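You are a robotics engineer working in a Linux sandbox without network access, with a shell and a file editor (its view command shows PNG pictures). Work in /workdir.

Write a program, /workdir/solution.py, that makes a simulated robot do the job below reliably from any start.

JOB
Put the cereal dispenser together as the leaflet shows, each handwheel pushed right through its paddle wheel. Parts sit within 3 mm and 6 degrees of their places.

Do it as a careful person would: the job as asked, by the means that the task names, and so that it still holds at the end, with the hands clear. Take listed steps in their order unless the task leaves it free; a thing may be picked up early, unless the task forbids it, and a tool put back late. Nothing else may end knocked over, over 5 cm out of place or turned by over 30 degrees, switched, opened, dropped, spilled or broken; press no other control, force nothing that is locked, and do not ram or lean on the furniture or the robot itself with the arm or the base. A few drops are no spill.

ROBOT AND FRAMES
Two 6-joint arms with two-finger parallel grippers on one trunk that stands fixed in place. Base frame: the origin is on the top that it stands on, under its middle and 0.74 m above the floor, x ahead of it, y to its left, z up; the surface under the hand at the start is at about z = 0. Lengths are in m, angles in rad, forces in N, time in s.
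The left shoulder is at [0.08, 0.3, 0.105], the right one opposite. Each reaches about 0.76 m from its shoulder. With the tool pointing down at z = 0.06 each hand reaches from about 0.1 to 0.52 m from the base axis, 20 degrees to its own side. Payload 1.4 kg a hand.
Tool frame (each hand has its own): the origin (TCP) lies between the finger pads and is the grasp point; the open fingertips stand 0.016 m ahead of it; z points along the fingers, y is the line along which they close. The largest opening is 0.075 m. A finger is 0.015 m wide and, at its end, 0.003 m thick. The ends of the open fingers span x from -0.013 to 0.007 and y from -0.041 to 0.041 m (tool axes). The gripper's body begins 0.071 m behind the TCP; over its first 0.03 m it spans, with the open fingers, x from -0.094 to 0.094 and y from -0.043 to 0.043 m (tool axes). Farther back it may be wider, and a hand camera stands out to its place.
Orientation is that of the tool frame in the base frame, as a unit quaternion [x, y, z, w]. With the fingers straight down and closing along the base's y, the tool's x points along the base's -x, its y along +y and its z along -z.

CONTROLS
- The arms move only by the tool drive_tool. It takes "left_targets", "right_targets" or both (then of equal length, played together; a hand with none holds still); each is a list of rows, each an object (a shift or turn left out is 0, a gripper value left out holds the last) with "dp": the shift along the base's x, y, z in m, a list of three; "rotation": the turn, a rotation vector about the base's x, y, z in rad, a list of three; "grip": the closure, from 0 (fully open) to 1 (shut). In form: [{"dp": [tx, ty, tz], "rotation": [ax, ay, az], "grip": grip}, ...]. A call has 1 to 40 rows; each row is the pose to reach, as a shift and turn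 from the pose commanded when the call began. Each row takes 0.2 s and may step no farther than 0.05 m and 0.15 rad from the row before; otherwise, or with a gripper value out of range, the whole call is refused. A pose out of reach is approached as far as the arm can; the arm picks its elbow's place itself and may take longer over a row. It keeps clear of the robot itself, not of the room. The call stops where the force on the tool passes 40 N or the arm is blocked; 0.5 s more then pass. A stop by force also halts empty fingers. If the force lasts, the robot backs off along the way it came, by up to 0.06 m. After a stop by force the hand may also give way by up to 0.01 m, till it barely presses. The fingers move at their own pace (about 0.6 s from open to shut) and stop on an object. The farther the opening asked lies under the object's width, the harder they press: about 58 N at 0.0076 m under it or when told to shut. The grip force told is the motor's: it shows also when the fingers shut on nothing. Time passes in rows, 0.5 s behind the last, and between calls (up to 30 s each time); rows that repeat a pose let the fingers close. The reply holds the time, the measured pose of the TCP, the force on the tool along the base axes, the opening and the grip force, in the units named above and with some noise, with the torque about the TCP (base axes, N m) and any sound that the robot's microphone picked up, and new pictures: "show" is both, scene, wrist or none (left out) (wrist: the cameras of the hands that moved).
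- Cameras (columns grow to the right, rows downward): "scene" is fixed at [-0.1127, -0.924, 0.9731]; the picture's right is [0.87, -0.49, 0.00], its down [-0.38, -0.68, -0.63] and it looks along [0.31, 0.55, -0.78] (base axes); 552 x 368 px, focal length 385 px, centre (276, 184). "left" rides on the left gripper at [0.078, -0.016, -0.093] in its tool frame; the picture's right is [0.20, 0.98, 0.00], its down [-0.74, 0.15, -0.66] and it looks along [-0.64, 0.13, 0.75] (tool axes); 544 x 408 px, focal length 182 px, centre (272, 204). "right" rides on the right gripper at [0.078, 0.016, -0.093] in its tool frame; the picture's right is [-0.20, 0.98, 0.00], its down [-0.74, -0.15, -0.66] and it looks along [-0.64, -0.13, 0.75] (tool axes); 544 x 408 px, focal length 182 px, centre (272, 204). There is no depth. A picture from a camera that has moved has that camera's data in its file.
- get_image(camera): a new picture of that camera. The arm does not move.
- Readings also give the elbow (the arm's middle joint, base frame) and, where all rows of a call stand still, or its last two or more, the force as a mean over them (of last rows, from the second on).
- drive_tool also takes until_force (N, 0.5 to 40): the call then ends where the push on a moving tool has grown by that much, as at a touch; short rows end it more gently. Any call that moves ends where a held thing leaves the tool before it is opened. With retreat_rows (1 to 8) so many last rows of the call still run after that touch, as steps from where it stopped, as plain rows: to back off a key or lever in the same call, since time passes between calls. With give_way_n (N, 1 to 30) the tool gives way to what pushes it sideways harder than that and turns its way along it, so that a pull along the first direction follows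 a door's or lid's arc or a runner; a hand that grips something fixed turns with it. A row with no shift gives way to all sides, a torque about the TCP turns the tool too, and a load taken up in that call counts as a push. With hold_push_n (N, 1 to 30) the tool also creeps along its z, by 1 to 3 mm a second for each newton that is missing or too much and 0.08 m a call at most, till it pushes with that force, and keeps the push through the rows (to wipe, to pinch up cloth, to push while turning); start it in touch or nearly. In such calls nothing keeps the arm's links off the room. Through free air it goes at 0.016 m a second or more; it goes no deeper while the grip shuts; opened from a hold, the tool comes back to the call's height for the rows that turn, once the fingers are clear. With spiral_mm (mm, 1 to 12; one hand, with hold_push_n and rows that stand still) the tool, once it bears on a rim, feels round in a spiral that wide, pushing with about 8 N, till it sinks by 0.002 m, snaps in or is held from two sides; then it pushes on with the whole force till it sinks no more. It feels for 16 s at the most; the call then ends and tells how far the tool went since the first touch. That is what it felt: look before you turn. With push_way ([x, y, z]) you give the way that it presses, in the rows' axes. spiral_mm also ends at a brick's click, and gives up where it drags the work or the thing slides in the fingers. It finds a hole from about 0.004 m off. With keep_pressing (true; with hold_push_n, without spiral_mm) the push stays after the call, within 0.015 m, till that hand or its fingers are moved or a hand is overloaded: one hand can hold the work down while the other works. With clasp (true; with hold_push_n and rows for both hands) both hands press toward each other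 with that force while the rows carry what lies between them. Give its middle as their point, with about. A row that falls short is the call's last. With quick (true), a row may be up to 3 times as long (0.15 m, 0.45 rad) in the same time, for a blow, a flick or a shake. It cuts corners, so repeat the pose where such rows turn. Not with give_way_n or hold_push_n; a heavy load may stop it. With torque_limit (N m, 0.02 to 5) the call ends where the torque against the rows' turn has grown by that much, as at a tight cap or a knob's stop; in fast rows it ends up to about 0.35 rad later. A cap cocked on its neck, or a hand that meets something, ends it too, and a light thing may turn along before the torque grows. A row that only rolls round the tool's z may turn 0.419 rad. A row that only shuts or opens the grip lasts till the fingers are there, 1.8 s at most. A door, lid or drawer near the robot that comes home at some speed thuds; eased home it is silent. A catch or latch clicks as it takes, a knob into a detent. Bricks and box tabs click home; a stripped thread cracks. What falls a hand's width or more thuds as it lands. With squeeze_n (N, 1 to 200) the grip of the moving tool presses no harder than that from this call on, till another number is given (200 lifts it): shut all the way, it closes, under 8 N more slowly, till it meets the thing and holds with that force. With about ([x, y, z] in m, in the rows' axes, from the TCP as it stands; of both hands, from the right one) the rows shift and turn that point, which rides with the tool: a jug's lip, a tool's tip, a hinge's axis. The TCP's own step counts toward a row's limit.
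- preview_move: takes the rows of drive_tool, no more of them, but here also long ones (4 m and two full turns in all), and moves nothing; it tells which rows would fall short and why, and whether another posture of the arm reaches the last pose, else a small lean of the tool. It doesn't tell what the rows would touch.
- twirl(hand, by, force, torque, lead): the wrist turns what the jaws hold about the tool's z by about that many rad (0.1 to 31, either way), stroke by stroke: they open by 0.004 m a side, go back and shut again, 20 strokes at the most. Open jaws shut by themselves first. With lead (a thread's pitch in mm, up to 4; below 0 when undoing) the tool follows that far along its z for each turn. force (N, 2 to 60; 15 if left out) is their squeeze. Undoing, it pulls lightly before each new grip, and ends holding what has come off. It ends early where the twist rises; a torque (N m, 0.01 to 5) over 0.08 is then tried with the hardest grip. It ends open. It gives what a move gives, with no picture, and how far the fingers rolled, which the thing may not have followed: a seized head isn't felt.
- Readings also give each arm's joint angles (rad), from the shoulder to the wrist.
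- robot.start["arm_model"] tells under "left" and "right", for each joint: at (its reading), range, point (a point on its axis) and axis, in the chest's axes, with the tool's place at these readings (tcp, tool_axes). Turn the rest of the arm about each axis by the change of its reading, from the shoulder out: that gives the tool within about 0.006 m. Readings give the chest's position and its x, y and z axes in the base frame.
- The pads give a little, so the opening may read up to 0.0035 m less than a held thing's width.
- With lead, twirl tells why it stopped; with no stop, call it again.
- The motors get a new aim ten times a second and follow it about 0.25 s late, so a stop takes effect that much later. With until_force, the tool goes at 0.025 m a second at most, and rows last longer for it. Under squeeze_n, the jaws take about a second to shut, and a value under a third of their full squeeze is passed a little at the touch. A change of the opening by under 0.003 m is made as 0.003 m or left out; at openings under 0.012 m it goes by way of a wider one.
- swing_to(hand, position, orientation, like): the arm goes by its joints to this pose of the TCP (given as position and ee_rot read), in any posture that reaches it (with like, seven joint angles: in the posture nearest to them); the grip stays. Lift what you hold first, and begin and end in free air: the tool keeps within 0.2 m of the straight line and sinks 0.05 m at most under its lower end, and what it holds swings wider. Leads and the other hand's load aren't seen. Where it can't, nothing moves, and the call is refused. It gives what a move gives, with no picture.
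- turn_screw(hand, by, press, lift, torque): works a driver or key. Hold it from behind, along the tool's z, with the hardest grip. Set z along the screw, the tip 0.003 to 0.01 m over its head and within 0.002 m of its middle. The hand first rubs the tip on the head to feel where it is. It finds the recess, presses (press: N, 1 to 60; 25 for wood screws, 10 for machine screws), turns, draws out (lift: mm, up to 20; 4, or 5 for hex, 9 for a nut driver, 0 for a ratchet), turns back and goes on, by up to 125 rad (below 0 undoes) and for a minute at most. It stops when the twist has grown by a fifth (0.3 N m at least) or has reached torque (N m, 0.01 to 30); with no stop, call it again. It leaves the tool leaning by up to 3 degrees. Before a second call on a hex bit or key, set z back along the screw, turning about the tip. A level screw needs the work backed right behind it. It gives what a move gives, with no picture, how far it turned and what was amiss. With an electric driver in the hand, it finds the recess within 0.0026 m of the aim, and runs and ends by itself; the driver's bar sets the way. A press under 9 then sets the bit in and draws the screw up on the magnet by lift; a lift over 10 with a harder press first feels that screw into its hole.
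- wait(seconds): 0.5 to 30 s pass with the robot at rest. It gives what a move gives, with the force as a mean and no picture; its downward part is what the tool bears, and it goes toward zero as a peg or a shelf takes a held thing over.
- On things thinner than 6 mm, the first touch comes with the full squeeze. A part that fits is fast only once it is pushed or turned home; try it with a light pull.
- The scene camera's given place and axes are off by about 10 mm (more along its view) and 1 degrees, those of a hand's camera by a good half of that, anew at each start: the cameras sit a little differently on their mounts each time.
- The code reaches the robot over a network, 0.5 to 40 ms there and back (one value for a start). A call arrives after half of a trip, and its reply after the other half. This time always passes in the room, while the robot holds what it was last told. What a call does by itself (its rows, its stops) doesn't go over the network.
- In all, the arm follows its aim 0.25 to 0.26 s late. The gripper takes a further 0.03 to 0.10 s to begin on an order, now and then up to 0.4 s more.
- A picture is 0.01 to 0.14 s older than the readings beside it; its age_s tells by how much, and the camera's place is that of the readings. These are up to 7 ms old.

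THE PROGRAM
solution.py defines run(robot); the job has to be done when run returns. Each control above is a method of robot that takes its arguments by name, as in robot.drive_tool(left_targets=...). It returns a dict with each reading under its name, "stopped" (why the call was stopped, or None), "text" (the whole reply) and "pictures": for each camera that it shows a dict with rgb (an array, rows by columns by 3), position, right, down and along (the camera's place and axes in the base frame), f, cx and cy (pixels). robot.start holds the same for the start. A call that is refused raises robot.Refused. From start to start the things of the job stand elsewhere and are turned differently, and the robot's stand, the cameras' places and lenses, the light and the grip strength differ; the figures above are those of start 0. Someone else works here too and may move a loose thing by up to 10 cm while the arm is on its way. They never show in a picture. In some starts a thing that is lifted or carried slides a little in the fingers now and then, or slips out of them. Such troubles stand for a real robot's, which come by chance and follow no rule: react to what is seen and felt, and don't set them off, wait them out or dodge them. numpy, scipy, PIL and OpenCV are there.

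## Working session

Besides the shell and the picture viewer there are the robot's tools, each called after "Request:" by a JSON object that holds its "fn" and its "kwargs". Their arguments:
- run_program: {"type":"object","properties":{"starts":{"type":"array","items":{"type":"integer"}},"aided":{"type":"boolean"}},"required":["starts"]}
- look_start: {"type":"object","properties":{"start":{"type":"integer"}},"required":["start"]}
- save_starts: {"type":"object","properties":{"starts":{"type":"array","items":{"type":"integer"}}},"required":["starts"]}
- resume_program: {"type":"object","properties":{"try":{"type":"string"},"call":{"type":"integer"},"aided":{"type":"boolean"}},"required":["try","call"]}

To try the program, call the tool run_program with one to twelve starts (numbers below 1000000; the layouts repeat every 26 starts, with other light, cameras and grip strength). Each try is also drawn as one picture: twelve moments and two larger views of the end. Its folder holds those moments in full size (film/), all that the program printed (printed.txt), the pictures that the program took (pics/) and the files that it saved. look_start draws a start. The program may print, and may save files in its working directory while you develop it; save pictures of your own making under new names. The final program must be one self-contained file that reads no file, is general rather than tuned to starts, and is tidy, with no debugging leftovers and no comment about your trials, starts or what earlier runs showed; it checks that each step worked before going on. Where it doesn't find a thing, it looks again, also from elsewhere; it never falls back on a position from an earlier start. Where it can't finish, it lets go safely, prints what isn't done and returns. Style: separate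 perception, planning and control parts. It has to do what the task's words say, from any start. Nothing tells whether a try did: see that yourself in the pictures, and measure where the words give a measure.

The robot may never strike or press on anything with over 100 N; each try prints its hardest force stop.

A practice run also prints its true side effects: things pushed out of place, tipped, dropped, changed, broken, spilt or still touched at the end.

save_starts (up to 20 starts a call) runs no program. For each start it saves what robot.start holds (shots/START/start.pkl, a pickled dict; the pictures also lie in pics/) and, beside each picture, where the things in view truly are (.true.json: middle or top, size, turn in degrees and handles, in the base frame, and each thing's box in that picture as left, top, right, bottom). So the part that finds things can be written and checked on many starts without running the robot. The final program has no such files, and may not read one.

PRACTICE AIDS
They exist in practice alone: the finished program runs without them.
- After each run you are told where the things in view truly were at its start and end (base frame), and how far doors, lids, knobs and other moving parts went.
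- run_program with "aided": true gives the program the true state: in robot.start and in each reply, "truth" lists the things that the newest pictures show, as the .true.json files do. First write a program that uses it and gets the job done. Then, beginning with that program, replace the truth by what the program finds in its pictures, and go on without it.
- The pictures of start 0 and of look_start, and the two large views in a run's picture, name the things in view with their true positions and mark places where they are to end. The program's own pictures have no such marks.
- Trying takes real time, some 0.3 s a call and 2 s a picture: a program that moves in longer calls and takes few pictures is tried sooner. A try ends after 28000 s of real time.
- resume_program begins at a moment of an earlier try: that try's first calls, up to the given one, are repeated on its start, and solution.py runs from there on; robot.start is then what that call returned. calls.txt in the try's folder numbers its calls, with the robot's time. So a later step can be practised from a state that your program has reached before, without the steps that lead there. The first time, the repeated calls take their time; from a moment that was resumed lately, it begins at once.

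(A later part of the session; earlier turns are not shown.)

Request:
{"fn": "run_program", "kwargs": {"starts": [383,384,385,386,387,388,389,390,391,392,393,395], "aided": true}}

```text
start 383: the program ran to its end; ended at 1701 s after 718 calls; force stops 0; side effects: none; picture: runs/086_start383/film.png
truly, at the start (base frame, m): dispenser stand middle [0.218, -0.192, 0.065], turned -88.0 degrees; crumb tray middle [0.272, -0.694, 0.01], turned -27.0 degrees; dispenser bridge middle [0.282, 0.272, 0.006], turned 7.0 degrees; dispenser chute middle [0.2, 0.014, 0.033], turned -97.0 degrees; paddle wheel middle [0.137, 0.1, 0.019], turned -86.0 degrees; orange handwheel middle [0.217, 0.162, 0.017], turned -90.0 degrees; cereal hopper middle [0.364, -0.02, 0.065], turned -81.0 degrees; orange hopper lid middle [0.392, 0.125, 0.016], turned -86.0 degrees; dispenser chute middle [0.248, -0.392, 0.033], turned -82.0 degrees; paddle wheel middle [0.163, -0.395, 0.019], turned -77.0 degrees; green handwheel middle [0.217, -0.562, 0.017], turned -90.0 degrees; cereal hopper middle [0.371, -0.38, 0.065], turned -107.0 degrees; green hopper lid middle [0.356, -0.518, 0.016], turned -79.0 degrees; dispenser leaflet middle [0.585, 0.17, 0.133], turned -86.0 degrees
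truly, at the end (base frame, m): dispenser stand middle [0.289, -0.164, 0.065], turned -84.0 degrees; crumb tray middle [0.288, -0.165, 0.026], turned 96.0 degrees; dispenser bridge middle [0.289, -0.164, 0.116], turned -84.0 degrees; dispenser chute middle [0.173, -0.129, 0.029], turned -81.0 degrees; paddle wheel middle [0.202, -0.124, 0.028], turned -54.0 degrees; orange handwheel middle [0.104, -0.146, 0.017], turned 141.0 degrees; cereal hopper middle [0.024, -0.136, 0.048], turned 41.0 degrees; orange hopper lid middle [0.278, -0.102, 0.138], turned 95.0 degrees; dispenser chute middle [0.295, -0.223, 0.139], turned -84.0 degrees; paddle wheel middle [0.296, -0.223, 0.157], turned -83.0 degrees; green handwheel middle [0.285, -0.224, 0.157], turned -84.0 degrees; cereal hopper middle [0.296, -0.223, 0.231], turned -83.0 degrees; green hopper lid middle [0.356, -0.518, 0.016], turned -79.0 degrees
Not done, or not in its place: orange lid, green lid.

start 384: the program ran to its end; ended at 1249 s after 594 calls; force stops 0; side effects: none; picture: runs/086_start384/film.png
truly, at the start (base frame, m): dispenser stand middle [0.271, -0.292, 0.065], turned -88.0 degrees; crumb tray middle [0.269, -0.801, 0.01], turned 37.0 degrees; dispenser bridge middle [0.308, 0.178, 0.006], turned 6.0 degrees; dispenser chute middle [0.143, -0.145, 0.033], turned -90.0 degrees; paddle wheel middle [0.11, -0.012, 0.019], turned -58.0 degrees; orange handwheel middle [0.217, 0.062, 0.017], turned -90.0 degrees; cereal hopper middle [0.316, -0.077, 0.065], turned -86.0 degrees; orange hopper lid middle [0.385, 0.044, 0.016], turned -92.0 degrees; paddle wheel middle [0.175, -0.554, 0.019], turned -89.0 degrees; green handwheel middle [0.217, -0.662, 0.017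], turned -90.0 degrees; cereal hopper middle [0.412, -0.465, 0.065], turned -90.0 degrees; green hopper lid middle [0.418, -0.618, 0.016], turned -116.0 degrees; dispenser leaflet middle [0.592, 0.012, 0.133], turned -87.0 degrees; card deck middle [0.585, 0.62, 0.01], turned -83.0 degrees
truly, at the end (base frame, m): dispenser stand middle [0.324, -0.244, 0.065], turned -90.0 degrees; crumb tray middle [0.323, -0.245, 0.026], turned 90.0 degrees; dispenser bridge middle [0.325, -0.244, 0.116], turned 90.0 degrees; dispenser chute middle [0.325, -0.185, 0.139], turned -90.0 degrees; paddle wheel middle [0.324, -0.185, 0.157], turned -90.0 degrees; orange handwheel middle [0.314, -0.185, 0.157], turned -90.0 degrees; cereal hopper middle [0.325, -0.185, 0.231], turned -91.0 degrees; orange hopper lid middle [0.326, -0.185, 0.305], turned -91.0 degrees; dispenser chute middle [0.324, -0.305, 0.139], turned -91.0 degrees; paddle wheel middle [0.324, -0.305, 0.157], turned -91.0 degrees; green handwheel middle [0.314, -0.305, 0.157], turned -90.0 degrees; cereal hopper middle [0.324, -0.305, 0.231], turned -91.0 degrees; green hopper lid middle [0.323, -0.306, 0.305], turned -91.0 degrees
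The dispenser is put together.

start 385: the program ran to its end; ended at 1194 s after 564 calls; force stops 0; side effects: none; picture: runs/086_start385/film.png
truly, at the start (base frame, m): dispenser stand middle [0.237, -0.205, 0.065], turned -85.0 degrees; crumb tray middle [0.152, -0.697, 0.01], turned 16.0 degrees; dispenser bridge middle [0.328, 0.289, 0.006], turned -21.0 degrees; dispenser chute middle [0.152, -0.001, 0.033], turned -117.0 degrees; paddle wheel middle [0.103, 0.086, 0.019], turned -107.0 degrees; orange handwheel middle [0.217, 0.162, 0.017], turned -90.0 degrees; cereal hopper middle [0.392, 0.004, 0.065], turned -59.0 degrees; orange hopper lid middle [0.33, 0.14, 0.016], turned -91.0 degrees; dispenser chute middle [0.137, -0.418, 0.033], turned -72.0 degrees; cereal hopper middle [0.447, -0.335, 0.065], turned -99.0 degrees; green hopper lid middle [0.367, -0.503, 0.016], turned -69.0 degrees; dispenser leaflet middle [0.598, 0.132, 0.133], turned -88.0 degrees
truly, at the end (base frame, m): dispenser stand middle [0.3, -0.198, 0.065], turned -80.0 degrees; crumb tray middle [0.3, -0.199, 0.026], turned -80.0 degrees; dispenser bridge middle [0.301, -0.197, 0.116], turned 100.0 degrees; dispenser chute middle [0.29, -0.137, 0.139], turned 100.0 degrees; paddle wheel middle [0.289, -0.137, 0.157], turned 100.0 degrees; orange handwheel middle [0.279, -0.139, 0.157], turned -86.0 degrees; cereal hopper middle [0.291, -0.138, 0.231], turned -80.0 degrees; orange hopper lid middle [0.291, -0.138, 0.305], turned -80.0 degrees; dispenser chute middle [0.312, -0.256, 0.139], turned -79.0 degrees; green handwheel middle [0.301, -0.258, 0.157], turned -79.0 degrees; cereal hopper middle [0.311, -0.256, 0.231], turned -79.0 degrees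; green hopper lid middle [0.311, -0.256, 0.305], turned 11.0 degrees
The dispenser is put together.

start 386: the simulator could not run this start; take another

start 387: the program ran to its end; ended at 1263 s after 583 calls; force stops 0; side effects: none; picture: runs/086_start387/film.png
truly, at the start (base frame, m): dispenser stand middle [0.205, -0.201, 0.065], turned -84.0 degrees; crumb tray middle [0.374, -0.677, 0.01], turned 12.0 degrees; dispenser bridge middle [0.28, 0.289, 0.006], turned -10.0 degrees; dispenser chute middle [0.236, 0.001, 0.033], turned -78.0 degrees; paddle wheel middle [0.149, -0.006, 0.019], turned -72.0 degrees; orange handwheel middle [0.217, 0.162, 0.017], turned -90.0 degrees; cereal hopper middle [0.369, -0.091, 0.065], turned -86.0 degrees; orange hopper lid middle [0.386, 0.044, 0.016], turned -117.0 degrees; dispenser chute middle [0.159, -0.402, 0.033], turned -91.0 degrees; paddle wheel middle [0.22, -0.494, 0.019], turned -113.0 degrees; green handwheel middle [0.217, -0.562, 0.017], turned -90.0 degrees; cereal hopper middle [0.371, -0.298, 0.065], turned -102.0 degrees; green hopper lid middle [0.352, -0.45, 0.016], turned -93.0 degrees; dispenser leaflet middle [0.583, 0.108, 0.133], turned -88.0 degrees
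truly, at the end (base frame, m): dispenser stand middle [0.278, -0.182, 0.065], turned -82.0 degrees; crumb tray middle [0.277, -0.183, 0.026], turned 98.0 degrees; dispenser bridge middle [0.278, -0.183, 0.116], turned -82.0 degrees; dispenser chute middle [0.27, -0.123, 0.139], turned -82.0 degrees; paddle wheel middle [0.271, -0.123, 0.157], turned -82.0 degrees; orange handwheel middle [0.26, -0.124, 0.157], turned -82.0 degrees; cereal hopper middle [0.271, -0.123, 0.231], turned -82.0 degrees; orange hopper lid middle [0.271, -0.123, 0.305], turned -83.0 degrees; dispenser chute middle [0.286, -0.242, 0.139], turned -82.0 degrees; green handwheel middle [0.275, -0.243, 0.157], turned -83.0 degrees; cereal hopper middle [0.286, -0.242, 0.231], turned -82.0 degrees; green hopper lid middle [0.286, -0.241, 0.305], turned -82.0 degrees
The dispenser is put together.

start 388: the program ran to its end; ended at 1195 s after 539 calls; force stops 0; side effects: none; picture: runs/086_start388/film.png
truly, at the start (base frame, m): dispenser stand middle [0.28, -0.201, 0.065], turned -84.0 degrees; crumb tray middle [0.181, -0.677, 0.01], turned -19.0 degrees; dispenser bridge middle [0.313, 0.282, 0.006], turned -5.0 degrees; dispenser chute middle [0.149, -0.043, 0.033], turned -86.0 degrees; paddle wheel middle [0.204, 0.096, 0.019], turned -75.0 degrees; orange handwheel middle [0.217, 0.162, 0.017], turned -90.0 degrees; cereal hopper middle [0.323, 0.011, 0.065], turned -92.0 degrees; orange hopper lid middle [0.37, 0.163, 0.016], turned -96.0 degrees; dispenser chute middle [0.146, -0.433, 0.033], turned -113.0 degrees; paddle wheel middle [0.23, -0.407, 0.019], turned -91.0 degrees; green handwheel middle [0.217, -0.562, 0.017], turned -90.0 degrees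; cereal hopper middle [0.345, -0.415, 0.065], turned -83.0 degrees; green hopper lid middle [0.403, -0.547, 0.016], turned -94.0 degrees; dispenser leaflet middle [0.581, 0.11, 0.133], turned -87.0 degrees
truly, at the end (base frame, m): dispenser stand middle [0.28, -0.201, 0.065], turned -84.0 degrees; crumb tray middle [0.279, -0.202, 0.026], turned 96.0 degrees; dispenser bridge middle [0.281, -0.2, 0.116], turned 96.0 degrees; dispenser chute middle [0.286, -0.26, 0.139], turned -85.0 degrees; paddle wheel middle [0.275, -0.14, 0.157], turned -84.0 degrees; orange handwheel middle [0.264, -0.141, 0.157], turned -89.0 degrees; cereal hopper middle [0.275, -0.14, 0.231], turned -173.0 degrees; orange hopper lid middle [0.275, -0.14, 0.305], turned -83.0 degrees; dispenser chute middle [0.275, -0.14, 0.139], turned 97.0 degrees; paddle wheel middle [0.286, -0.26, 0.157], turned -85.0 degrees; green handwheel middle [0.276, -0.261, 0.157], turned -85.0 degrees; cereal hopper middle [0.286, -0.261, 0.231], turned -85.0 degrees; green hopper lid middle [0.286, -0.261, 0.305], turned -85.0 degrees
The dispenser is put together.

start 389: the program ran to its end; ended at 1048 s after 477 calls; force stops 0; side effects: none; picture: runs/086_start389/film.png
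truly, at the start (base frame, m): dispenser stand middle [0.278, -0.298, 0.065], turned -80.0 degrees; crumb tray middle [0.226, -0.789, 0.01], turned 25.0 degrees; dispenser bridge middle [0.313, 0.207, 0.006], turned -10.0 degrees; dispenser chute middle [0.193, -0.093, 0.033], turned -123.0 degrees; paddle wheel middle [0.201, -0.001, 0.019], turned -100.0 degrees; orange handwheel middle [0.217, 0.062, 0.017], turned -90.0 degrees; cereal hopper middle [0.359, -0.078, 0.065], turned -99.0 degrees; orange hopper lid middle [0.353, 0.071, 0.016], turned -95.0 degrees; dispenser chute middle [0.146, -0.367, 0.033], turned -87.0 degrees; paddle wheel middle [0.13, -0.58, 0.019], turned -54.0 degrees; green handwheel middle [0.217, -0.662, 0.017], turned -90.0 degrees; cereal hopper middle [0.319, -0.521, 0.065], turned -96.0 degrees; green hopper lid middle [0.417, -0.656, 0.016], turned -115.0 degrees; dispenser leaflet middle [0.613, 0.073, 0.133], turned -90.0 degrees; card deck middle [0.585, 0.62, 0.01], turned -83.0 degrees
truly, at the end (base frame, m): dispenser stand middle [0.313, -0.302, 0.065], turned -86.0 degrees; crumb tray middle [0.312, -0.302, 0.026], turned -86.0 degrees; dispenser bridge middle [0.313, -0.301, 0.116], turned -86.0 degrees; dispenser chute middle [0.309, -0.241, 0.139], turned -85.0 degrees; orange handwheel middle [0.298, -0.241, 0.157], turned 100.0 degrees; cereal hopper middle [0.309, -0.241, 0.231], turned -85.0 degrees; orange hopper lid middle [0.31, -0.241, 0.305], turned -85.0 degrees; dispenser chute middle [0.317, -0.361, 0.139], turned -86.0 degrees; green handwheel middle [0.306, -0.362, 0.157], turned -86.0 degrees; cereal hopper middle [0.318, -0.362, 0.231], turned -86.0 degrees; green hopper lid middle [0.318, -0.361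, 0.305], turned -86.0 degrees
The dispenser is put together.

start 390: the program ran to its end; ended at 1097 s after 525 calls; force stops 0; side effects: none; picture: runs/086_start390/film.png
truly, at the start (base frame, m): dispenser stand middle [0.274, -0.309, 0.065], turned -90.0 degrees; crumb tray middle [0.34, -0.752, 0.01], turned 3.0 degrees; dispenser bridge middle [0.278, 0.175, 0.006], turned -12.0 degrees; dispenser chute middle [0.095, -0.132, 0.033], turned -93.0 degrees; paddle wheel middle [0.121, -0.037, 0.019], turned -99.0 degrees; orange handwheel middle [0.217, 0.062, 0.017], turned -90.0 degrees; cereal hopper middle [0.371, -0.089, 0.065], turned -103.0 degrees; orange hopper lid middle [0.34, 0.041, 0.016], turned -88.0 degrees; dispenser chute middle [0.136, -0.48, 0.033], turned -67.0 degrees; paddle wheel middle [0.18, -0.593, 0.019], turned -53.0 degrees; green handwheel middle [0.217, -0.662, 0.017], turned -90.0 degrees; cereal hopper middle [0.436, -0.412, 0.065], turned -97.0 degrees; green hopper lid middle [0.396, -0.609, 0.016], turned -84.0 degrees; dispenser leaflet middle [0.581, 0.105, 0.133], turned -86.0 degrees; card deck middle [0.585, 0.62, 0.01], turned -83.0 degrees
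truly, at the end (base frame, m): dispenser stand middle [0.3, -0.224, 0.065], turned -89.0 degrees; crumb tray middle [0.299, -0.225, 0.026], turned 91.0 degrees; dispenser bridge middle [0.3, -0.224, 0.116], turned 90.0 degrees; dispenser chute middle [0.299, -0.165, 0.139], turned -90.0 degrees; paddle wheel middle [0.299, -0.165, 0.157], turned 90.0 degrees; orange handwheel middle [0.289, -0.165, 0.157], turned -95.0 degrees; cereal hopper middle [0.299, -0.165, 0.231], turned -180.0 degrees; orange hopper lid middle [0.298, -0.165, 0.305], turned -90.0 degrees; dispenser chute middle [0.3, -0.285, 0.139], turned -89.0 degrees; paddle wheel middle [0.3, -0.285, 0.157], turned 91.0 degrees; green handwheel middle [0.289, -0.285, 0.157], turned -89.0 degrees; cereal hopper middle [0.3, -0.285, 0.231], turned -89.0 degrees; green hopper lid middle [0.3, -0.284, 0.305], turned 1.0 degrees
The dispenser is put together.

start 391: the program ran to its end; ended at 1144 s after 528 calls; force stops 0; side effects: none; picture: runs/086_start391/film.png
truly, at the start (base frame, m): dispenser stand middle [0.255, -0.2, 0.065], turned -82.0 degrees; crumb tray middle [0.265, -0.661, 0.01], turned -3.0 degrees; dispenser bridge middle [0.281, 0.29, 0.006], turned -19.0 degrees; dispenser chute middle [0.133, 0.01, 0.033], turned -100.0 degrees; paddle wheel middle [0.296, 0.053, 0.019], turned -99.0 degrees; orange handwheel middle [0.217, 0.162, 0.017], turned -90.0 degrees; cereal hopper middle [0.394, 0.025, 0.065], turned -87.0 degrees; orange hopper lid middle [0.33, 0.142, 0.016], turned -90.0 degrees; dispenser chute middle [0.166, -0.41, 0.033], turned -77.0 degrees; paddle wheel middle [0.135, -0.484, 0.019], turned -95.0 degrees; green handwheel middle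 [0.217, -0.562, 0.017], turned -90.0 degrees; cereal hopper middle [0.431, -0.319, 0.065], turned -114.0 degrees; green hopper lid middle [0.403, -0.465, 0.016], turned -101.0 degrees; dispenser leaflet middle [0.584, 0.126, 0.133], turned -93.0 degrees
truly, at the end (base frame, m): dispenser stand middle [0.271, -0.13, 0.065], turned -82.0 degrees; crumb tray middle [0.27, -0.13, 0.026], turned 98.0 degrees; dispenser bridge middle [0.272, -0.13, 0.116], turned -82.0 degrees; dispenser chute middle [0.263, -0.071, 0.139], turned -83.0 degrees; paddle wheel middle [0.263, -0.072, 0.157], turned -83.0 degrees; orange handwheel middle [0.253, -0.073, 0.157], turned -82.0 degrees; cereal hopper middle [0.264, -0.071, 0.231], turned -83.0 degrees; orange hopper lid middle [0.263, -0.071, 0.305], turned -83.0 degrees; dispenser chute middle [0.28, -0.189, 0.139], turned -82.0 degrees; paddle wheel middle [0.279, -0.189, 0.157], turned -82.0 degrees; green handwheel middle [0.269, -0.19, 0.157], turned -83.0 degrees; cereal hopper middle [0.279, -0.189, 0.231], turned -82.0 degrees; green hopper lid middle [0.279, -0.19, 0.305], turned -82.0 degrees
The dispenser is put together.

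start 392: the program ran to its end; ended at 1193 s after 553 calls; force stops 0; side effects: none; picture: runs/086_start392/film.png
truly, at the start (base frame, m): dispenser stand middle [0.222, -0.207, 0.065], turned -90.0 degrees; crumb tray middle [0.249, -0.678, 0.01], turned 18.0 degrees; dispenser bridge middle [0.322, 0.276, 0.006], turned 7.0 degrees; dispenser chute middle [0.099, -0.047, 0.033], turned -71.0 degrees; paddle wheel middle [0.268, 0.072, 0.019], turned -74.0 degrees; orange handwheel middle [0.217, 0.162, 0.017], turned -90.0 degrees; cereal hopper middle [0.362, -0.082, 0.065], turned -74.0 degrees; orange hopper lid middle [0.37, 0.087, 0.016], turned -91.0 degrees; dispenser chute middle [0.179, -0.405, 0.033], turned -105.0 degrees; paddle wheel middle [0.139, -0.49, 0.019], turned -68.0 degrees; green handwheel middle [0.217, -0.562, 0.017], turned -90.0 degrees; cereal hopper middle [0.382, -0.385, 0.065], turned -123.0 degrees; green hopper lid middle [0.33, -0.542, 0.016], turned -90.0 degrees; dispenser leaflet middle [0.596, 0.16, 0.133], turned -92.0 degrees
truly, at the end (base frame, m): dispenser stand middle [0.262, -0.122, 0.065], turned -80.0 degrees; crumb tray middle [0.261, -0.123, 0.026], turned 100.0 degrees; dispenser bridge middle [0.263, -0.122, 0.116], turned -80.0 degrees; dispenser chute middle [0.253, -0.064, 0.139], turned -79.0 degrees; paddle wheel middle [0.252, -0.063, 0.157], turned 101.0 degrees; orange handwheel middle [0.242, -0.065, 0.157], turned -81.0 degrees; cereal hopper middle [0.252, -0.064, 0.231], turned -79.0 degrees; orange hopper lid middle [0.253, -0.064, 0.305], turned -169.0 degrees; dispenser chute middle [0.273, -0.181, 0.139], turned -79.0 degrees; green handwheel middle [0.262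, -0.183, 0.157], turned -79.0 degrees; cereal hopper middle [0.272, -0.181, 0.231], turned -79.0 degrees; green hopper lid middle [0.273, -0.181, 0.305], turned -79.0 degrees
The dispenser is put together.

start 393: the program ran to its end; ended at 1134 s after 516 calls; force stops 0; side effects: none; picture: runs/086_start393/film.png
truly, at the start (base frame, m): dispenser stand middle [0.245, -0.199, 0.065], turned -84.0 degrees; crumb tray middle [0.213, -0.707, 0.01], turned -16.0 degrees; dispenser bridge middle [0.293, 0.285, 0.006], turned -1.0 degrees; dispenser chute middle [0.171, 0.019, 0.033], turned -92.0 degrees; paddle wheel middle [0.118, 0.1, 0.019], turned -106.0 degrees; orange handwheel middle [0.217, 0.162, 0.017], turned -90.0 degrees; cereal hopper middle [0.421, -0.112, 0.065], turned -66.0 degrees; orange hopper lid middle [0.382, 0.129, 0.016], turned -81.0 degrees; dispenser chute middle [0.265, -0.412, 0.033], turned -84.0 degrees; paddle wheel middle [0.13, -0.415, 0.019], turned -66.0 degrees; green handwheel middle [0.217, -0.562, 0.017], turned -90.0 degrees; cereal hopper middle [0.399, -0.417, 0.065], turned -70.0 degrees; green hopper lid middle [0.357, -0.573, 0.016], turned -92.0 degrees; dispenser leaflet middle [0.571, 0.184, 0.133], turned -91.0 degrees
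truly, at the end (base frame, m): dispenser stand middle [0.26, -0.166, 0.065], turned -82.0 degrees; crumb tray middle [0.259, -0.167, 0.026], turned 98.0 degrees; dispenser bridge middle [0.261, -0.165, 0.116], turned -82.0 degrees; dispenser chute middle [0.252, -0.106, 0.139], turned -82.0 degrees; paddle wheel middle [0.252, -0.106, 0.157], turned 98.0 degrees; orange handwheel middle [0.242, -0.107, 0.157], turned 103.0 degrees; cereal hopper middle [0.253, -0.106, 0.231], turned -82.0 degrees; orange hopper lid middle [0.253, -0.105, 0.305], turned -82.0 degrees; dispenser chute middle [0.269, -0.225, 0.139], turned -82.0 degrees; paddle wheel middle [0.269, -0.226, 0.157], turned -82.0 degrees; green handwheel middle [0.259, -0.227, 0.157], turned -83.0 degrees; cereal hopper middle [0.27, -0.225, 0.231], turned -82.0 degrees; green hopper lid middle [0.27, -0.224, 0.305], turned 8.0 degrees
The dispenser is put together.

start 395: the program ran to its end; ended at 1068 s after 498 calls; force stops 0; side effects: none; picture: runs/086_start395/film.png
truly, at the start (base frame, m): dispenser stand middle [0.236, -0.309, 0.065], turned -87.0 degrees; crumb tray middle [0.203, -0.764, 0.01], turned 6.0 degrees; dispenser bridge middle [0.209, 0.175, 0.006], turned 1.0 degrees; dispenser chute middle [0.119, -0.108, 0.033], turned -125.0 degrees; paddle wheel middle [0.244, -0.086, 0.019], turned -96.0 degrees; orange handwheel middle [0.217, 0.062, 0.017], turned -90.0 degrees; cereal hopper middle [0.371, -0.084, 0.065], turned -76.0 degrees; orange hopper lid middle [0.377, 0.045, 0.016], turned -96.0 degrees; dispenser chute middle [0.101, -0.439, 0.033], turned -98.0 degrees; paddle wheel middle [0.183, -0.498, 0.019], turned -114.0 degrees;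 cereal hopper middle [0.458, -0.467, 0.065], turned -66.0 degrees; green hopper lid middle [0.344, -0.624, 0.016], turned -104.0 degrees; dispenser leaflet middle [0.591, 0.028, 0.133], turned -85.0 degrees; card deck middle [0.585, 0.62, 0.01], turned -83.0 degrees
truly, at the end (base frame, m): dispenser stand middle [0.31, -0.343, 0.065], turned -84.0 degrees; crumb tray middle [0.309, -0.344, 0.026], turned -84.0 degrees; dispenser bridge middle [0.31, -0.343, 0.116], turned -84.0 degrees; dispenser chute middle [0.303, -0.284, 0.139], turned 96.0 degrees; paddle wheel middle [0.303, -0.284, 0.157], turned -84.0 degrees; orange handwheel middle [0.292, -0.285, 0.157], turned -85.0 degrees; cereal hopper middle [0.303, -0.284, 0.231], turned -85.0 degrees; orange hopper lid middle [0.304, -0.283, 0.305], turned -175.0 degrees; dispenser chute middle [0.317, -0.402, 0.139], turned -82.0 degrees; paddle wheel middle [0.316, -0.402, 0.157], turned -83.0 degrees; green handwheel middle [0.306, -0.403, 0.157], turned -83.0 degrees; cereal hopper middle [0.317, -0.402, 0.231], turned 8.0 degrees; green hopper lid middle [0.318, -0.403, 0.305], turned -82.0 degrees
The dispenser is put together.
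```

```bash
cd /workdir; tools/sm 086
```

```text
== 086_start383 718  1700 
 ho>R ch>L st>R gh>R trR ol>L br>L brR chR chR pwR pwR ohL ghL 
  !377 the left arm does not reach there x2
  ghR hoR hoR olR 
  !530 the orange lid is not in its place
  !714 the hands find no way to put the orange lid in
  END tr1.4 br0.0 ch119.3 ch0.7 pawh119.4 pawh1.0 orha222.9 grha0.7 ho119.4/1.30 ho1.0 orli167.1/9.00 grli417.0/9.00
Not done, or not in its place: orange lid, green lid.
== 086_start384 594  1249 
 ho>R st>R trR 
  !89 the right arm stopped in row 11 (right hand): the held thing left the tool; the commanded pose is no
  !104 the tray cannot be put there as it is held
  tr>R trR brR 
  !173 the bridge cannot be put there as it is held
  br>R brR chR chR pw>R pwR pwR ohL 
  !375 the orange handwheel does not sit right
  ohL ghR hoR hoR olR glR FIN
  END tr1.4 br1.0 ch1.4 ch1.0 pawh1.0 pawh1.0 orha1.0 grha1.0 ho1.4 ho1.0 orli2.2 grli2.2
The dispenser is put together.
== 086_start385 564  1194 
 st>R trR ch>R br>L 
  !156 the bridge is not where it was
  br>L brR chR chR pwR pwR ohL ghR hoR ho>R hoR olR glR FIN
  END tr1.0 br1.4 ch1.9 ch1.9 pawh2.0 pawh1.3 orha1.8 grha1.1 ho1.7 ho1.3 orli1.7 grli1.3
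The dispenser is put together.
== 086_start387 583  1263 
 ho>R ho>R st>R trR br>L brR chL chR pw>R pwR pwR ohL ghR hoR hoR olR glR FIN
  END tr1.4 br1.0 ch0.6 ch0.6 pawh1.4 pawh1.5 orha0.4 grha1.3 ho1.4 ho0.6 orli1.4 grli0.6
The dispenser is put together.
== 086_start388 539  1195 
 trR ch>R br>L brR chR chR pwR ho>R pwR ohL ghR hoR hoR olR glR FIN
  END tr1.4 br1.4 ch1.8 ch0.7 pawh1.8 pawh0.7 orha1.4 grha0.7 ho1.8 ho0.4 orli1.8 grli0.4
The dispenser is put together.
== 086_start389 477  1048 
 st>R trR br>L brR chR chR pwR pwR ohL ghR hoR hoR olR glR FIN
  END tr1.0 br1.0 ch1.1 ch0.9 orha2.0 grha1.2 ho1.1 ho0.8 orli1.7 grli1.2
The dispenser is put together.
== 086_start390 525  1097 
 ho>R st>R trR br>L brR chR chR pwR pwR ohL ghR hoR hoR olR glR FIN
  END tr1.4 br0.0 ch1.0 ch1.5 pawh1.0 pawh1.5 orha0.8 grha2.1 ho1.0 ho1.5 orli1.4 grli1.0
The dispenser is put together.
== 086_start391 528  1144 
 st>R trR brL chL chR pw>R pwR pwR ohL ghR hoL hoR olR glR FIN
  END tr1.0 br1.0 ch0.6 ch0.8 pawh1.5 pawh0.6 orha1.0 grha0.9 ho1.4 ho0.6 orli0.6 grli0.6
The dispenser is put together.
== 086_start392 553  1193 
 ho>R st>R oh>L trR brL chR ch>R chR pw>L pwR pwR ohL ghR hoR hoR olL glR FIN
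  END tr1.4 br1.0 ch1.8 ch0.6 pawh0.4 pawh0.6 orha0.6 grha0.4 ho1.1 ho0.4 orli1.8 grli0.6
The dispenser is put together.
== 086_start393 516  1134 
 st>R trR 
  !47 the tray has moved x2
  trR brL chL chR pwR pwR ohL ghR hoL hoR ol>L olR glR FIN
  END tr1.4 br1.4 ch0.6 ch0.8 pawh0.6 pawh0.9 orha1.1 grha0.8 ho1.5 ho1.7 orli2.1 grli2.2
The dispenser is put together.
== 086_start395 498  1068 
 ho>R st>R trR brR chR chR pwR pwR ohL ho>R ghR hoR hoR olR glR FIN
  END tr1.4 br0.0 ch1.0 ch1.0 pawh1.0 pawh0.7 orha1.6 grha0.7 ho1.0 ho1.0 orli0.4 grli1.8
The dispenser is put together.
```

```bash
cd /workdir; awk '$1>=370 && $1<=380' runs/086_start383/log.txt | cut -c1-220; echo ...; awk '$1>=470 && $1<=532' runs/086_start383/log.txt | cut -c1-220
```

```text
370   811   TEXT None left hand out of reach, approached as far as the arm can: row 17 (row 17: the arm would meet the robot's body; short by 0.009 m and 0.035 rad)
371   814   glide err [-0.4  3.1 -7.8] [ 2.3 -0.5  0.3] F [-0.2, -3.4, -0.4]
372   815   TEXT None left hand out of reach, approached as far as the arm can: row 1 (row 1: the arm would meet the robot's body; short by 0.004 m and 0.017 rad)
373   816   TEXT None left hand out of reach, approached as far as the arm can: row 1 (row 1: the arm would meet the robot's body; short by 0.006 m and 0.017 rad)
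375   817   grip 56 -> 55.9
376   818   TEXT None left hand out of reach, approached as far as the arm can: row 1 (row 1: the arm would meet the robot's body; short by 0.013 m and 0.087 rad)
377   818   TEXT None left hand out of reach, approached as far as the arm can: row 1 (row 1: the arm would meet the robot's body; short by 0.004 m and 0.035 rad)
377   818 TROUBLE the left arm does not reach there T [ -81.7 -184.5   17. ] yaw 38 tilt 90 z [-0.001, 0.035] bel [ 1. -0.  0.] st [0.289, -0.164]
378   818  look scene 
378   818 CHECKPOINT 
378   818 MOVE green handwheel left 3.2 seat [ 89.  36.  76.  59.  82. -46.] [  67.   25.   78.   34.   68. -103.] plan 0s
380   823  look left  grha 0.69/140
...
471  1006   glide err [-0.8 -0.2  0.6] [-0.1  0.1  0.3] F [1.1, 1.1, 1.7]
471  1006    misfit@10 1.3 0.5 [ 0.3 -1.1  0.5 -0.1 -0.1  0.3]
472  1008   glide err [ 0.2 -1.  -0.4] [-0.1  0.1 -0.1] F [-0.2, 1.4, -1.0]
472  1008    misfit@10 1.3 -0.5 [ 1.2 -0.1 -0.5 -0.1 -0.1 -0.1]
473  1011   glide err [-0.8  1.2 -1.9] [-0.1  0.4  0.1] F [-0.7, 1.1, -3.7]
473  1011    misfit@10 2.0 -1.9 [-1.2 -1.6 -2.  -0.4 -0.   0.1]
474  1014   glide err [-0.5 -0.6 -2.1] [-0.1  0.4 -0.2] F [-0.5, 2.0, -4.2]
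474  1014    misfit@11 1.6 -2.1 [ 0.7 -1.2 -2.2 -0.4 -0.  -0.2]
475  1016   glide err [ 0.5 -0.5  0.7] [-0.  -0.1  0.1] F [-0.8, 1.4, -4.8]
475  1016    misfit@11 0.9 0.7 [ 0.6  0.6  0.7  0.1 -0.   0.1]
476  1016  look right  ho 0.54/455
476  1016    misfit@11 0.4 0.6 [ 0.3 -0.1  0.6  0.1 -0.1  0.1]
477  1019   glide err [-0.9 -0.2  1.8] [-0.1 -0.5 -0.1] F [0.8, -0.2, 0.9]
477  1019    misfit@2 1.7 1.9 [ 0.3  1.7  1.7  0.4 -0.1 -0.1]
478  1023   circle 11 F [-0.3, -2.5, -0.4]
478  1023    misfit@2 1.5 2.1 [-0.5  1.   1.9  0.5 -0.2  0.6]
479  1027   circle 17 F [-0.5, -0.6, 1.3]
479  1027    misfit@2 1.7 2.2 [-0.4  1.5  2.2  0.1 -0.1  0.3]
480  1033   circle 22 F [1.6, 1.6, 1.7]
481  1033  look right  ho 0.58/454
481  1033    misfit@2 0.8 -0.4 [-0.1  0.5 -0.6 -0.4 -0.2 -0.6]
482  1036   glide err [-1.  -0.6  3.1] [ 0.2 -0.7 -0.2] F [-1.5, 0.5, -1.4]
482  1036    misfit@0 0.8 1.0 [ 0.2  0.6  0.8  0.7  0.1 -0.2]
483  1036  look right  ho 0.59/454
483  1036    misfit@0 0.8 1.1 [ 0.4  0.5  0.9  0.7  0.2 -0.3]
483  1036    misfit@0 0.8 1.1 [ 0.4  0.5  0.9  0.7  0.2 -0.3]
484  1038   glide err [0.7 0.7 1.7] [ 0.1 -0.5  0.1] F [-0.4, -1.8, -2.7]
484  1038    misfit@0 0.6 1.0 [-0.6  0.1  0.8  0.5  0.1  0.1]
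486  1040   grip 15 -> 14.4
487  1042   glide err [5.6 2.5 4.8] [ 0.6 -2.2  0.1] F [-0.2, 0.9, -0.4]
488  1042  look right  ho 0.38/464
488  1042    misfit@0 0.8 -0.1 [ 0.  -0.1 -0.2 -0.1 -0.5  1. ]
488  1042   verify ho True 0.18
488  1042    misfit@0 0.8 -0.1 [ 0.  -0.1 -0.2 -0.1 -0.5  1. ]
490  1046  look right  ho 0.38/262 !ho 0.14/173
490  1046    misfit@0 0.7 0.0 [ 0.  -0.3 -0.1  0.1 -0.6  0.6]
490  1046   DONE hopper [ 0.  -0.3 -0.1  0.1 -0.6  0.6] T [ 59.4   0.8 231. ] yaw 1 tilt 0 z [0.166, 0.296] bel [ 1. -1.  0.] st [0.289, -0.164]
490  1046 CHECKPOINT 
490  1046 MOVE orange lid right 2.7 seat [ 65. -14. 150.   1.  60. -29.] [ 51. -15.  81.  68. 112.  20.] plan 0s
492  1053  look right  orli 0.48/153 !ho 0.00/22
494  1057  look right  orli 0.33/375
495  1060   glide err [1.5 4.6 7. ] [1.8 0.2 0.2] F [0.0, 0.6, 1.5]
496  1064   glide err [ 0.5 -0.5 -2.1] [-0.1  0.3 -0.1] F [-0.5, 1.1, 0.3]
497  1065   grip 0 -> 22.4
498  1067   glide err [-3.5 -5.4 -8.6] [-1.4  0.5  0.3] F [-0.4, -0.8, -4.6]
499  1067  look right  orli 0.44/344
501  1072  look scene 
502  1072  look right  !st 0.00/0 orli 0.51/342 !ho 0.14/320
504  1075  look right  !st 0.00/0 orli 0.48/344
506  1080   glide err [-1.8 -1.4 -3.3] [-0.6  0.6  0.1] F [1.1, -1.2, -1.7]
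506  1080    misfit@10 2.9 -2.9 [ 1.5 -2.3 -3.4 -0.6 -0.5  0.1]
507  1083   glide err [ 0.3 -0.   0.8] [ 0.2  0.  -0.1] F [0.1, -0.7, -1.5]
507  1083    misfit@11 0.5 0.9 [-0.   0.3  0.8  0.   0.2 -0.1]
508  1083  look right  orli 0.49/344
508  1083    misfit@11 3.0 -2.0 [ 2.5 -0.8 -2.6 -1.1 -0.5 -0.3]
509  1086   glide err [ 0.7  0.6 -0.6] [-0.2  0.1 -0.2] F [1.3, 1.5, 2.2]
509  1086    misfit@11 1.0 -0.5 [-0.4  0.7 -0.6 -0.2 -0.2 -0.2]
510  1086  look right  orli 0.50/345
510  1086    misfit@11 0.8 -0.8 [-0.3  0.7 -1.  -0.2 -0.3 -0. ]
511  1089   glide err [ 0.2  0.3 -1.2] [-0.2  0.1  0.2] F [0.8, 2.0, 3.4]
511  1089    misfit@3 2.0 -1.1 [ 0.3 -1.8 -1.2 -0.2 -0.2  0.2]
512  1089  look right  orli 0.44/272
512  1089    misfit@3 2.4 -1.2 [ 0.8 -2.1 -1.5 -0.3 -0.4  0.1]
513  1092   glide err [-0.8 -0.2 -0.8] [-0.   0.1  0.2] F [2.3, 1.5, 1.4]
513  1092    misfit@0 1.1 -3.3 [ 0.  -0.9 -3.4 -0.1  0.   0.2]
514  1092  look right  orli 0.44/258
514  1092    misfit@0 1.2 -3.9 [-0.1 -0.9 -4.  -0.1 -0.3  0.3]
514  1092    misfit@0 1.2 -3.9 [-0.1 -0.9 -4.  -0.1 -0.3  0.3]
515  1094   glide err [-0.1 -0.1 -1.2] [-0.1 -0.1  0. ] F [0.1, 1.8, -0.3]
515  1094    misfit@0 1.3 -2.1 [ 0.2 -1.2 -2.2  0.1 -0.1  0. ]
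517  1096   grip 35 -> 35.0
518  1098   glide err [0.8 2.1 5. ] [ 1.3 -1.1  0.1] F [1.5, -0.3, -0.2]
519  1098  look right  !orli 0.02/301
519  1098    misfit@0 0.0 0.0 [0. 0. 0. 0. 0. 0.]
519  1098   verify orli False 0.00
521  1101  look right  !orli 0.06/242
524  1112  look left  !orli 0.02/128 !ho 0.20/159
527  1124  look right  !orli 0.01/279 !ho 0.02/84
530  1137  look left  !orli 0.01/115 !ho 0.10/156
530  1137 TROUBLE the orange lid is not in its place T [-62.8  -4.5 138. ] yaw 179 tilt 0 z [0.122, 0.154] bel [  2.   2. 167.] st [0.289, -0.164]
531  1137  look scene 
531  1137 CHECKPOINT 
```

```bash
cd /workdir; ls; ls runs | tail -5; wc src/*; cat tools/mv.py | head -40
```

```text
old
pics
runs
shots
solution.py
src
start0
tools
view
086_start390
086_start391
086_start392
086_start393
086_start395
   128    433   3414 src/a_math.py
    99    607   5056 src/b_shape.py
   103    814   5274 src/c_arm.py
   224   1603  11777 src/d_parts.py
   293   1980  16790 src/e_fit.py
   266   1372  12034 src/f_world.py
   292   1831  17143 src/g_sight.py
   184   1226  10697 src/j_room.py
   533   3968  32359 src/k_plan.py
   162    998   8302 src/m_control.py
   307   1770  16150 src/n_handle.py
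   229   1012  10329 src/p_job.py
  2820  17614 149325 total
import sys,pickle,glob; sys.path.insert(0,'/workdir/tools')
from sol import *
np.set_printoptions(precision=1,suppress=True,linewidth=200)
f=open(glob.glob('/workdir/runs/%s*/moves.pkl'%sys.argv[1])[0],'rb')
while True:
    try: n,kw,r=pickle.load(f)
    except EOFError: break
    if int(sys.argv[2])<=n<=int(sys.argv[3]):
        h=list(kw)[0][:-8]; t=kw[h+'_targets']; print(n,len(t),np.array(t[-1]['dp'])*1000,'pos',np.array(r[h+'_position'])*1000,joints_read(r,h)/DEG,r[h+'_contact_force'],r[h+'_torque'])
```

```bash
cd /workdir; export OMP_NUM_THREADS=1 OPENBLAS_NUM_THREADS=1; ls runs/086_start383 | head -40; python3 tools/mv.py 086_start383 470 506 | cut -c1-220
```

```text
calls.txt
cp_102.pkl
cp_151.pkl
cp_17.pkl
cp_172.pkl
cp_191.pkl
cp_217.pkl
cp_244.pkl
cp_271.pkl
cp_299.pkl
cp_329.pkl
cp_364.pkl
cp_378.pkl
cp_38.pkl
cp_391.pkl
cp_424.pkl
cp_455.pkl
cp_490.pkl
cp_531.pkl
cp_55.pkl
cp_579.pkl
cp_627.pkl
cp_676.pkl
cp_84.pkl
film
film.png
log.txt
look_0_left.pkl
look_0_right.pkl
look_0_scene.pkl
look_102_right.pkl
look_104_right.pkl
look_106_right.pkl
look_111_right.pkl
look_113_scene.pkl
look_114_right.pkl
look_116_right.pkl
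look_11_right.pkl
look_120_right.pkl
look_126_right.pkl
470 11 [ -1.2   9.  -19. ] pos [ 297.2 -269.   297. ] [  5.3 -19.4  83.8  77.9  87.    0.1] [0.4, 0.9, 0.6] [-0.08, 0.03, 0.02]
471 10 [ 1.3  1.  -4.2] pos [ 298.8 -267.5  295.2] [  5.5 -20.8  86.   75.7  86.8   0.2] [1.1, 1.1, 1.7] [-0.04, 0.02, -0.01]
472 10 [ 0.4  0.1 -0.1] pos [ 299.7 -268.3  294.4] [  5.3 -20.7  86.2  75.5  86.9   0.4] [-0.2, 1.4, -1.0] [-0.08, 0.06, 0.0]
473 10 [-0.1  0.6  0.5] pos [ 298.7 -266.2  293.2] [  5.9 -20.7  86.3  75.6  87.1   0.7] [-0.7, 1.1, -3.7] [-0.09, -0.06, -0.03]
474 10 [ 0.5 -0.7  1.4] pos [ 298.9 -268.   293.3] [  5.5 -20.8  86.4  75.6  87.    0.6] [-0.5, 2.0, -4.2] [-0.06, 0.0, 0.0]
475 10 [0.3 0.4 1.5] pos [ 299.9 -267.9  296.4] [  5.4 -20.7  85.7  75.6  86.8   0.3] [-0.8, 1.4, -4.8] [-0.05, -0.04, 0.01]
477 11 [ 1.8  0.3 -9.2] pos [ 300.5 -267.6  288.7] [  5.6 -22.   88.8  73.4  87.1   0.5] [0.8, -0.2, 0.9] [-0.01, 0.11, 0.02]
478 14 [-0.1 -0.   0.1] pos [ 300.2 -266.9  289. ] [  5.5 -22.   88.7  73.5  86.6  -0.1] [-0.3, -2.5, -0.4] [-0.04, -0.02, 0.11]
479 20 [-0. -0.  0.] pos [ 301.2 -266.9  289.3] [  5.6 -21.4  88.1  73.9  86.9   0.3] [-0.5, -0.6, 1.3] [-0.07, 0.09, 0.04]
480 25 [-0. -0.  0.] pos [ 302.  -267.3  285.3] [  6.  -21.3  88.9  73.5  87.8   1.2] [1.6, 1.6, 1.7] [-0.05, 0.08, -0.07]
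482 9 [-0.2 -0.4 -5.8] pos [ 300.  -268.4  284.4] [  5.2 -22.9  90.6  72.3  86.8   0.5] [-1.5, 0.5, -1.4] [-0.01, 0.04, -0.03]
484 8 [-1.9 -0.   1.6] pos [ 299.9 -267.2  284.5] [  5.6 -22.8  90.5  72.4  87.    0.5] [-0.4, -1.8, -2.7] [-0.07, 0.01, 0.02]
485 1 [0.7 0.7 1.7] pos [ 299.9 -267.2  284.6] [  5.6 -22.7  90.4  72.4  87.    0.5] [-0.6, -1.0, -3.3] [-0.06, -0.05, 0.03]
486 1 [0. 0. 0.] pos [ 299.9 -267.2  284.6] [  5.7 -22.8  90.6  72.3  87.2   0.7] [-0.8, -0.9, -2.4] [-0.09, 0.06, 0.01]
487 11 [ 0.3  0.  33.4] pos [ 305.4 -264.8  323. ] [  6.  -18.3  78.3  77.8  87.    1. ] [-0.2, 0.9, -0.4] [0.01, -0.06, -0.02]
489 15 [ 27.2 -96.8  -5.9] pos [ 329.6 -364.2  315.7] [ -7.2 -17.8  82.7  76.1  86.2 -68. ] [2.3, 0.2, 4.1] [-0.06, 0.15, -0.11]
491 27 [-192.3  333.5 -193.8] pos [139.7 -31.2 129.2] [ 62.5 -27.4 133.4  32.6  64.3 -28.3] [-0.1, -0.5, 3.2] [-0.15, 0.03, -0.06]
493 14 [-13.   25.1 -64.5] pos [127.   -4.2  59.2] [ 63.1 -17.3 146.2   8.   57.1 -26.4] [0.9, 2.2, 1.2] [-0.08, 0.0, -0.1]
495 16 [ -3.3   0.8 -26.4] pos [123.9   0.2  38.3] [ 64.3 -14.1 150.1  -0.6  57.8 -25.5] [0.0, 0.6, 1.5] [-0.11, 0.07, -0.06]
496 13 [-0.7 -2.9 -4.4] pos [122.9  -4.9  29.2] [ 64.6 -13.2 150.6   0.   58.8 -25.6] [-0.5, 1.1, 0.3] [0.02, 0.0, -0.03]
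497 1 [0. 0. 0.] pos [122.8  -4.9  29.2] [ 64.6 -13.2 150.5   0.1  58.8 -25.7] [-0.1, 0.2, -0.1] [0.02, -0.01, -0.05]
498 10 [ 0.1 -0.2 24. ] pos [119.5 -10.4  45.2] [ 64.8 -16.5 147.6   7.9  58.9 -25.8] [-0.4, -0.8, -4.6] [0.14, 0.02, 0.02]
500 18 [ 84.8 -24.2 315.8] pos [204.5 -24.1 360.5] [ 61.7 -13.8  74.   65.8  95.1  24.3] [0.2, -0.6, -5.4] [0.1, -0.08, 0.13]
503 8 [ 76.  -89.9 -17.5] pos [ 281.2 -115.8  352.4] [ 46.9  -9.2  65.7  79.1 107.7  20.9] [-1.5, -0.7, -2.4] [0.18, 0.01, 0.02]
505 11 [ -9.2   9.6 -18.3] pos [ 272.8 -110.7  328.1] [ 50.6 -14.   77.2  73.  111.5  23.6] [1.6, 0.8, 1.7] [0.03, 0.01, 0.06]
506 10 [ 1.6  1.2 -1.2] pos [ 273.3 -110.3  326.2] [ 51.  -15.   78.9  71.4 112.2  24. ] [1.1, -1.2, -1.7] [-0.03, 0.07, 0.08]
```

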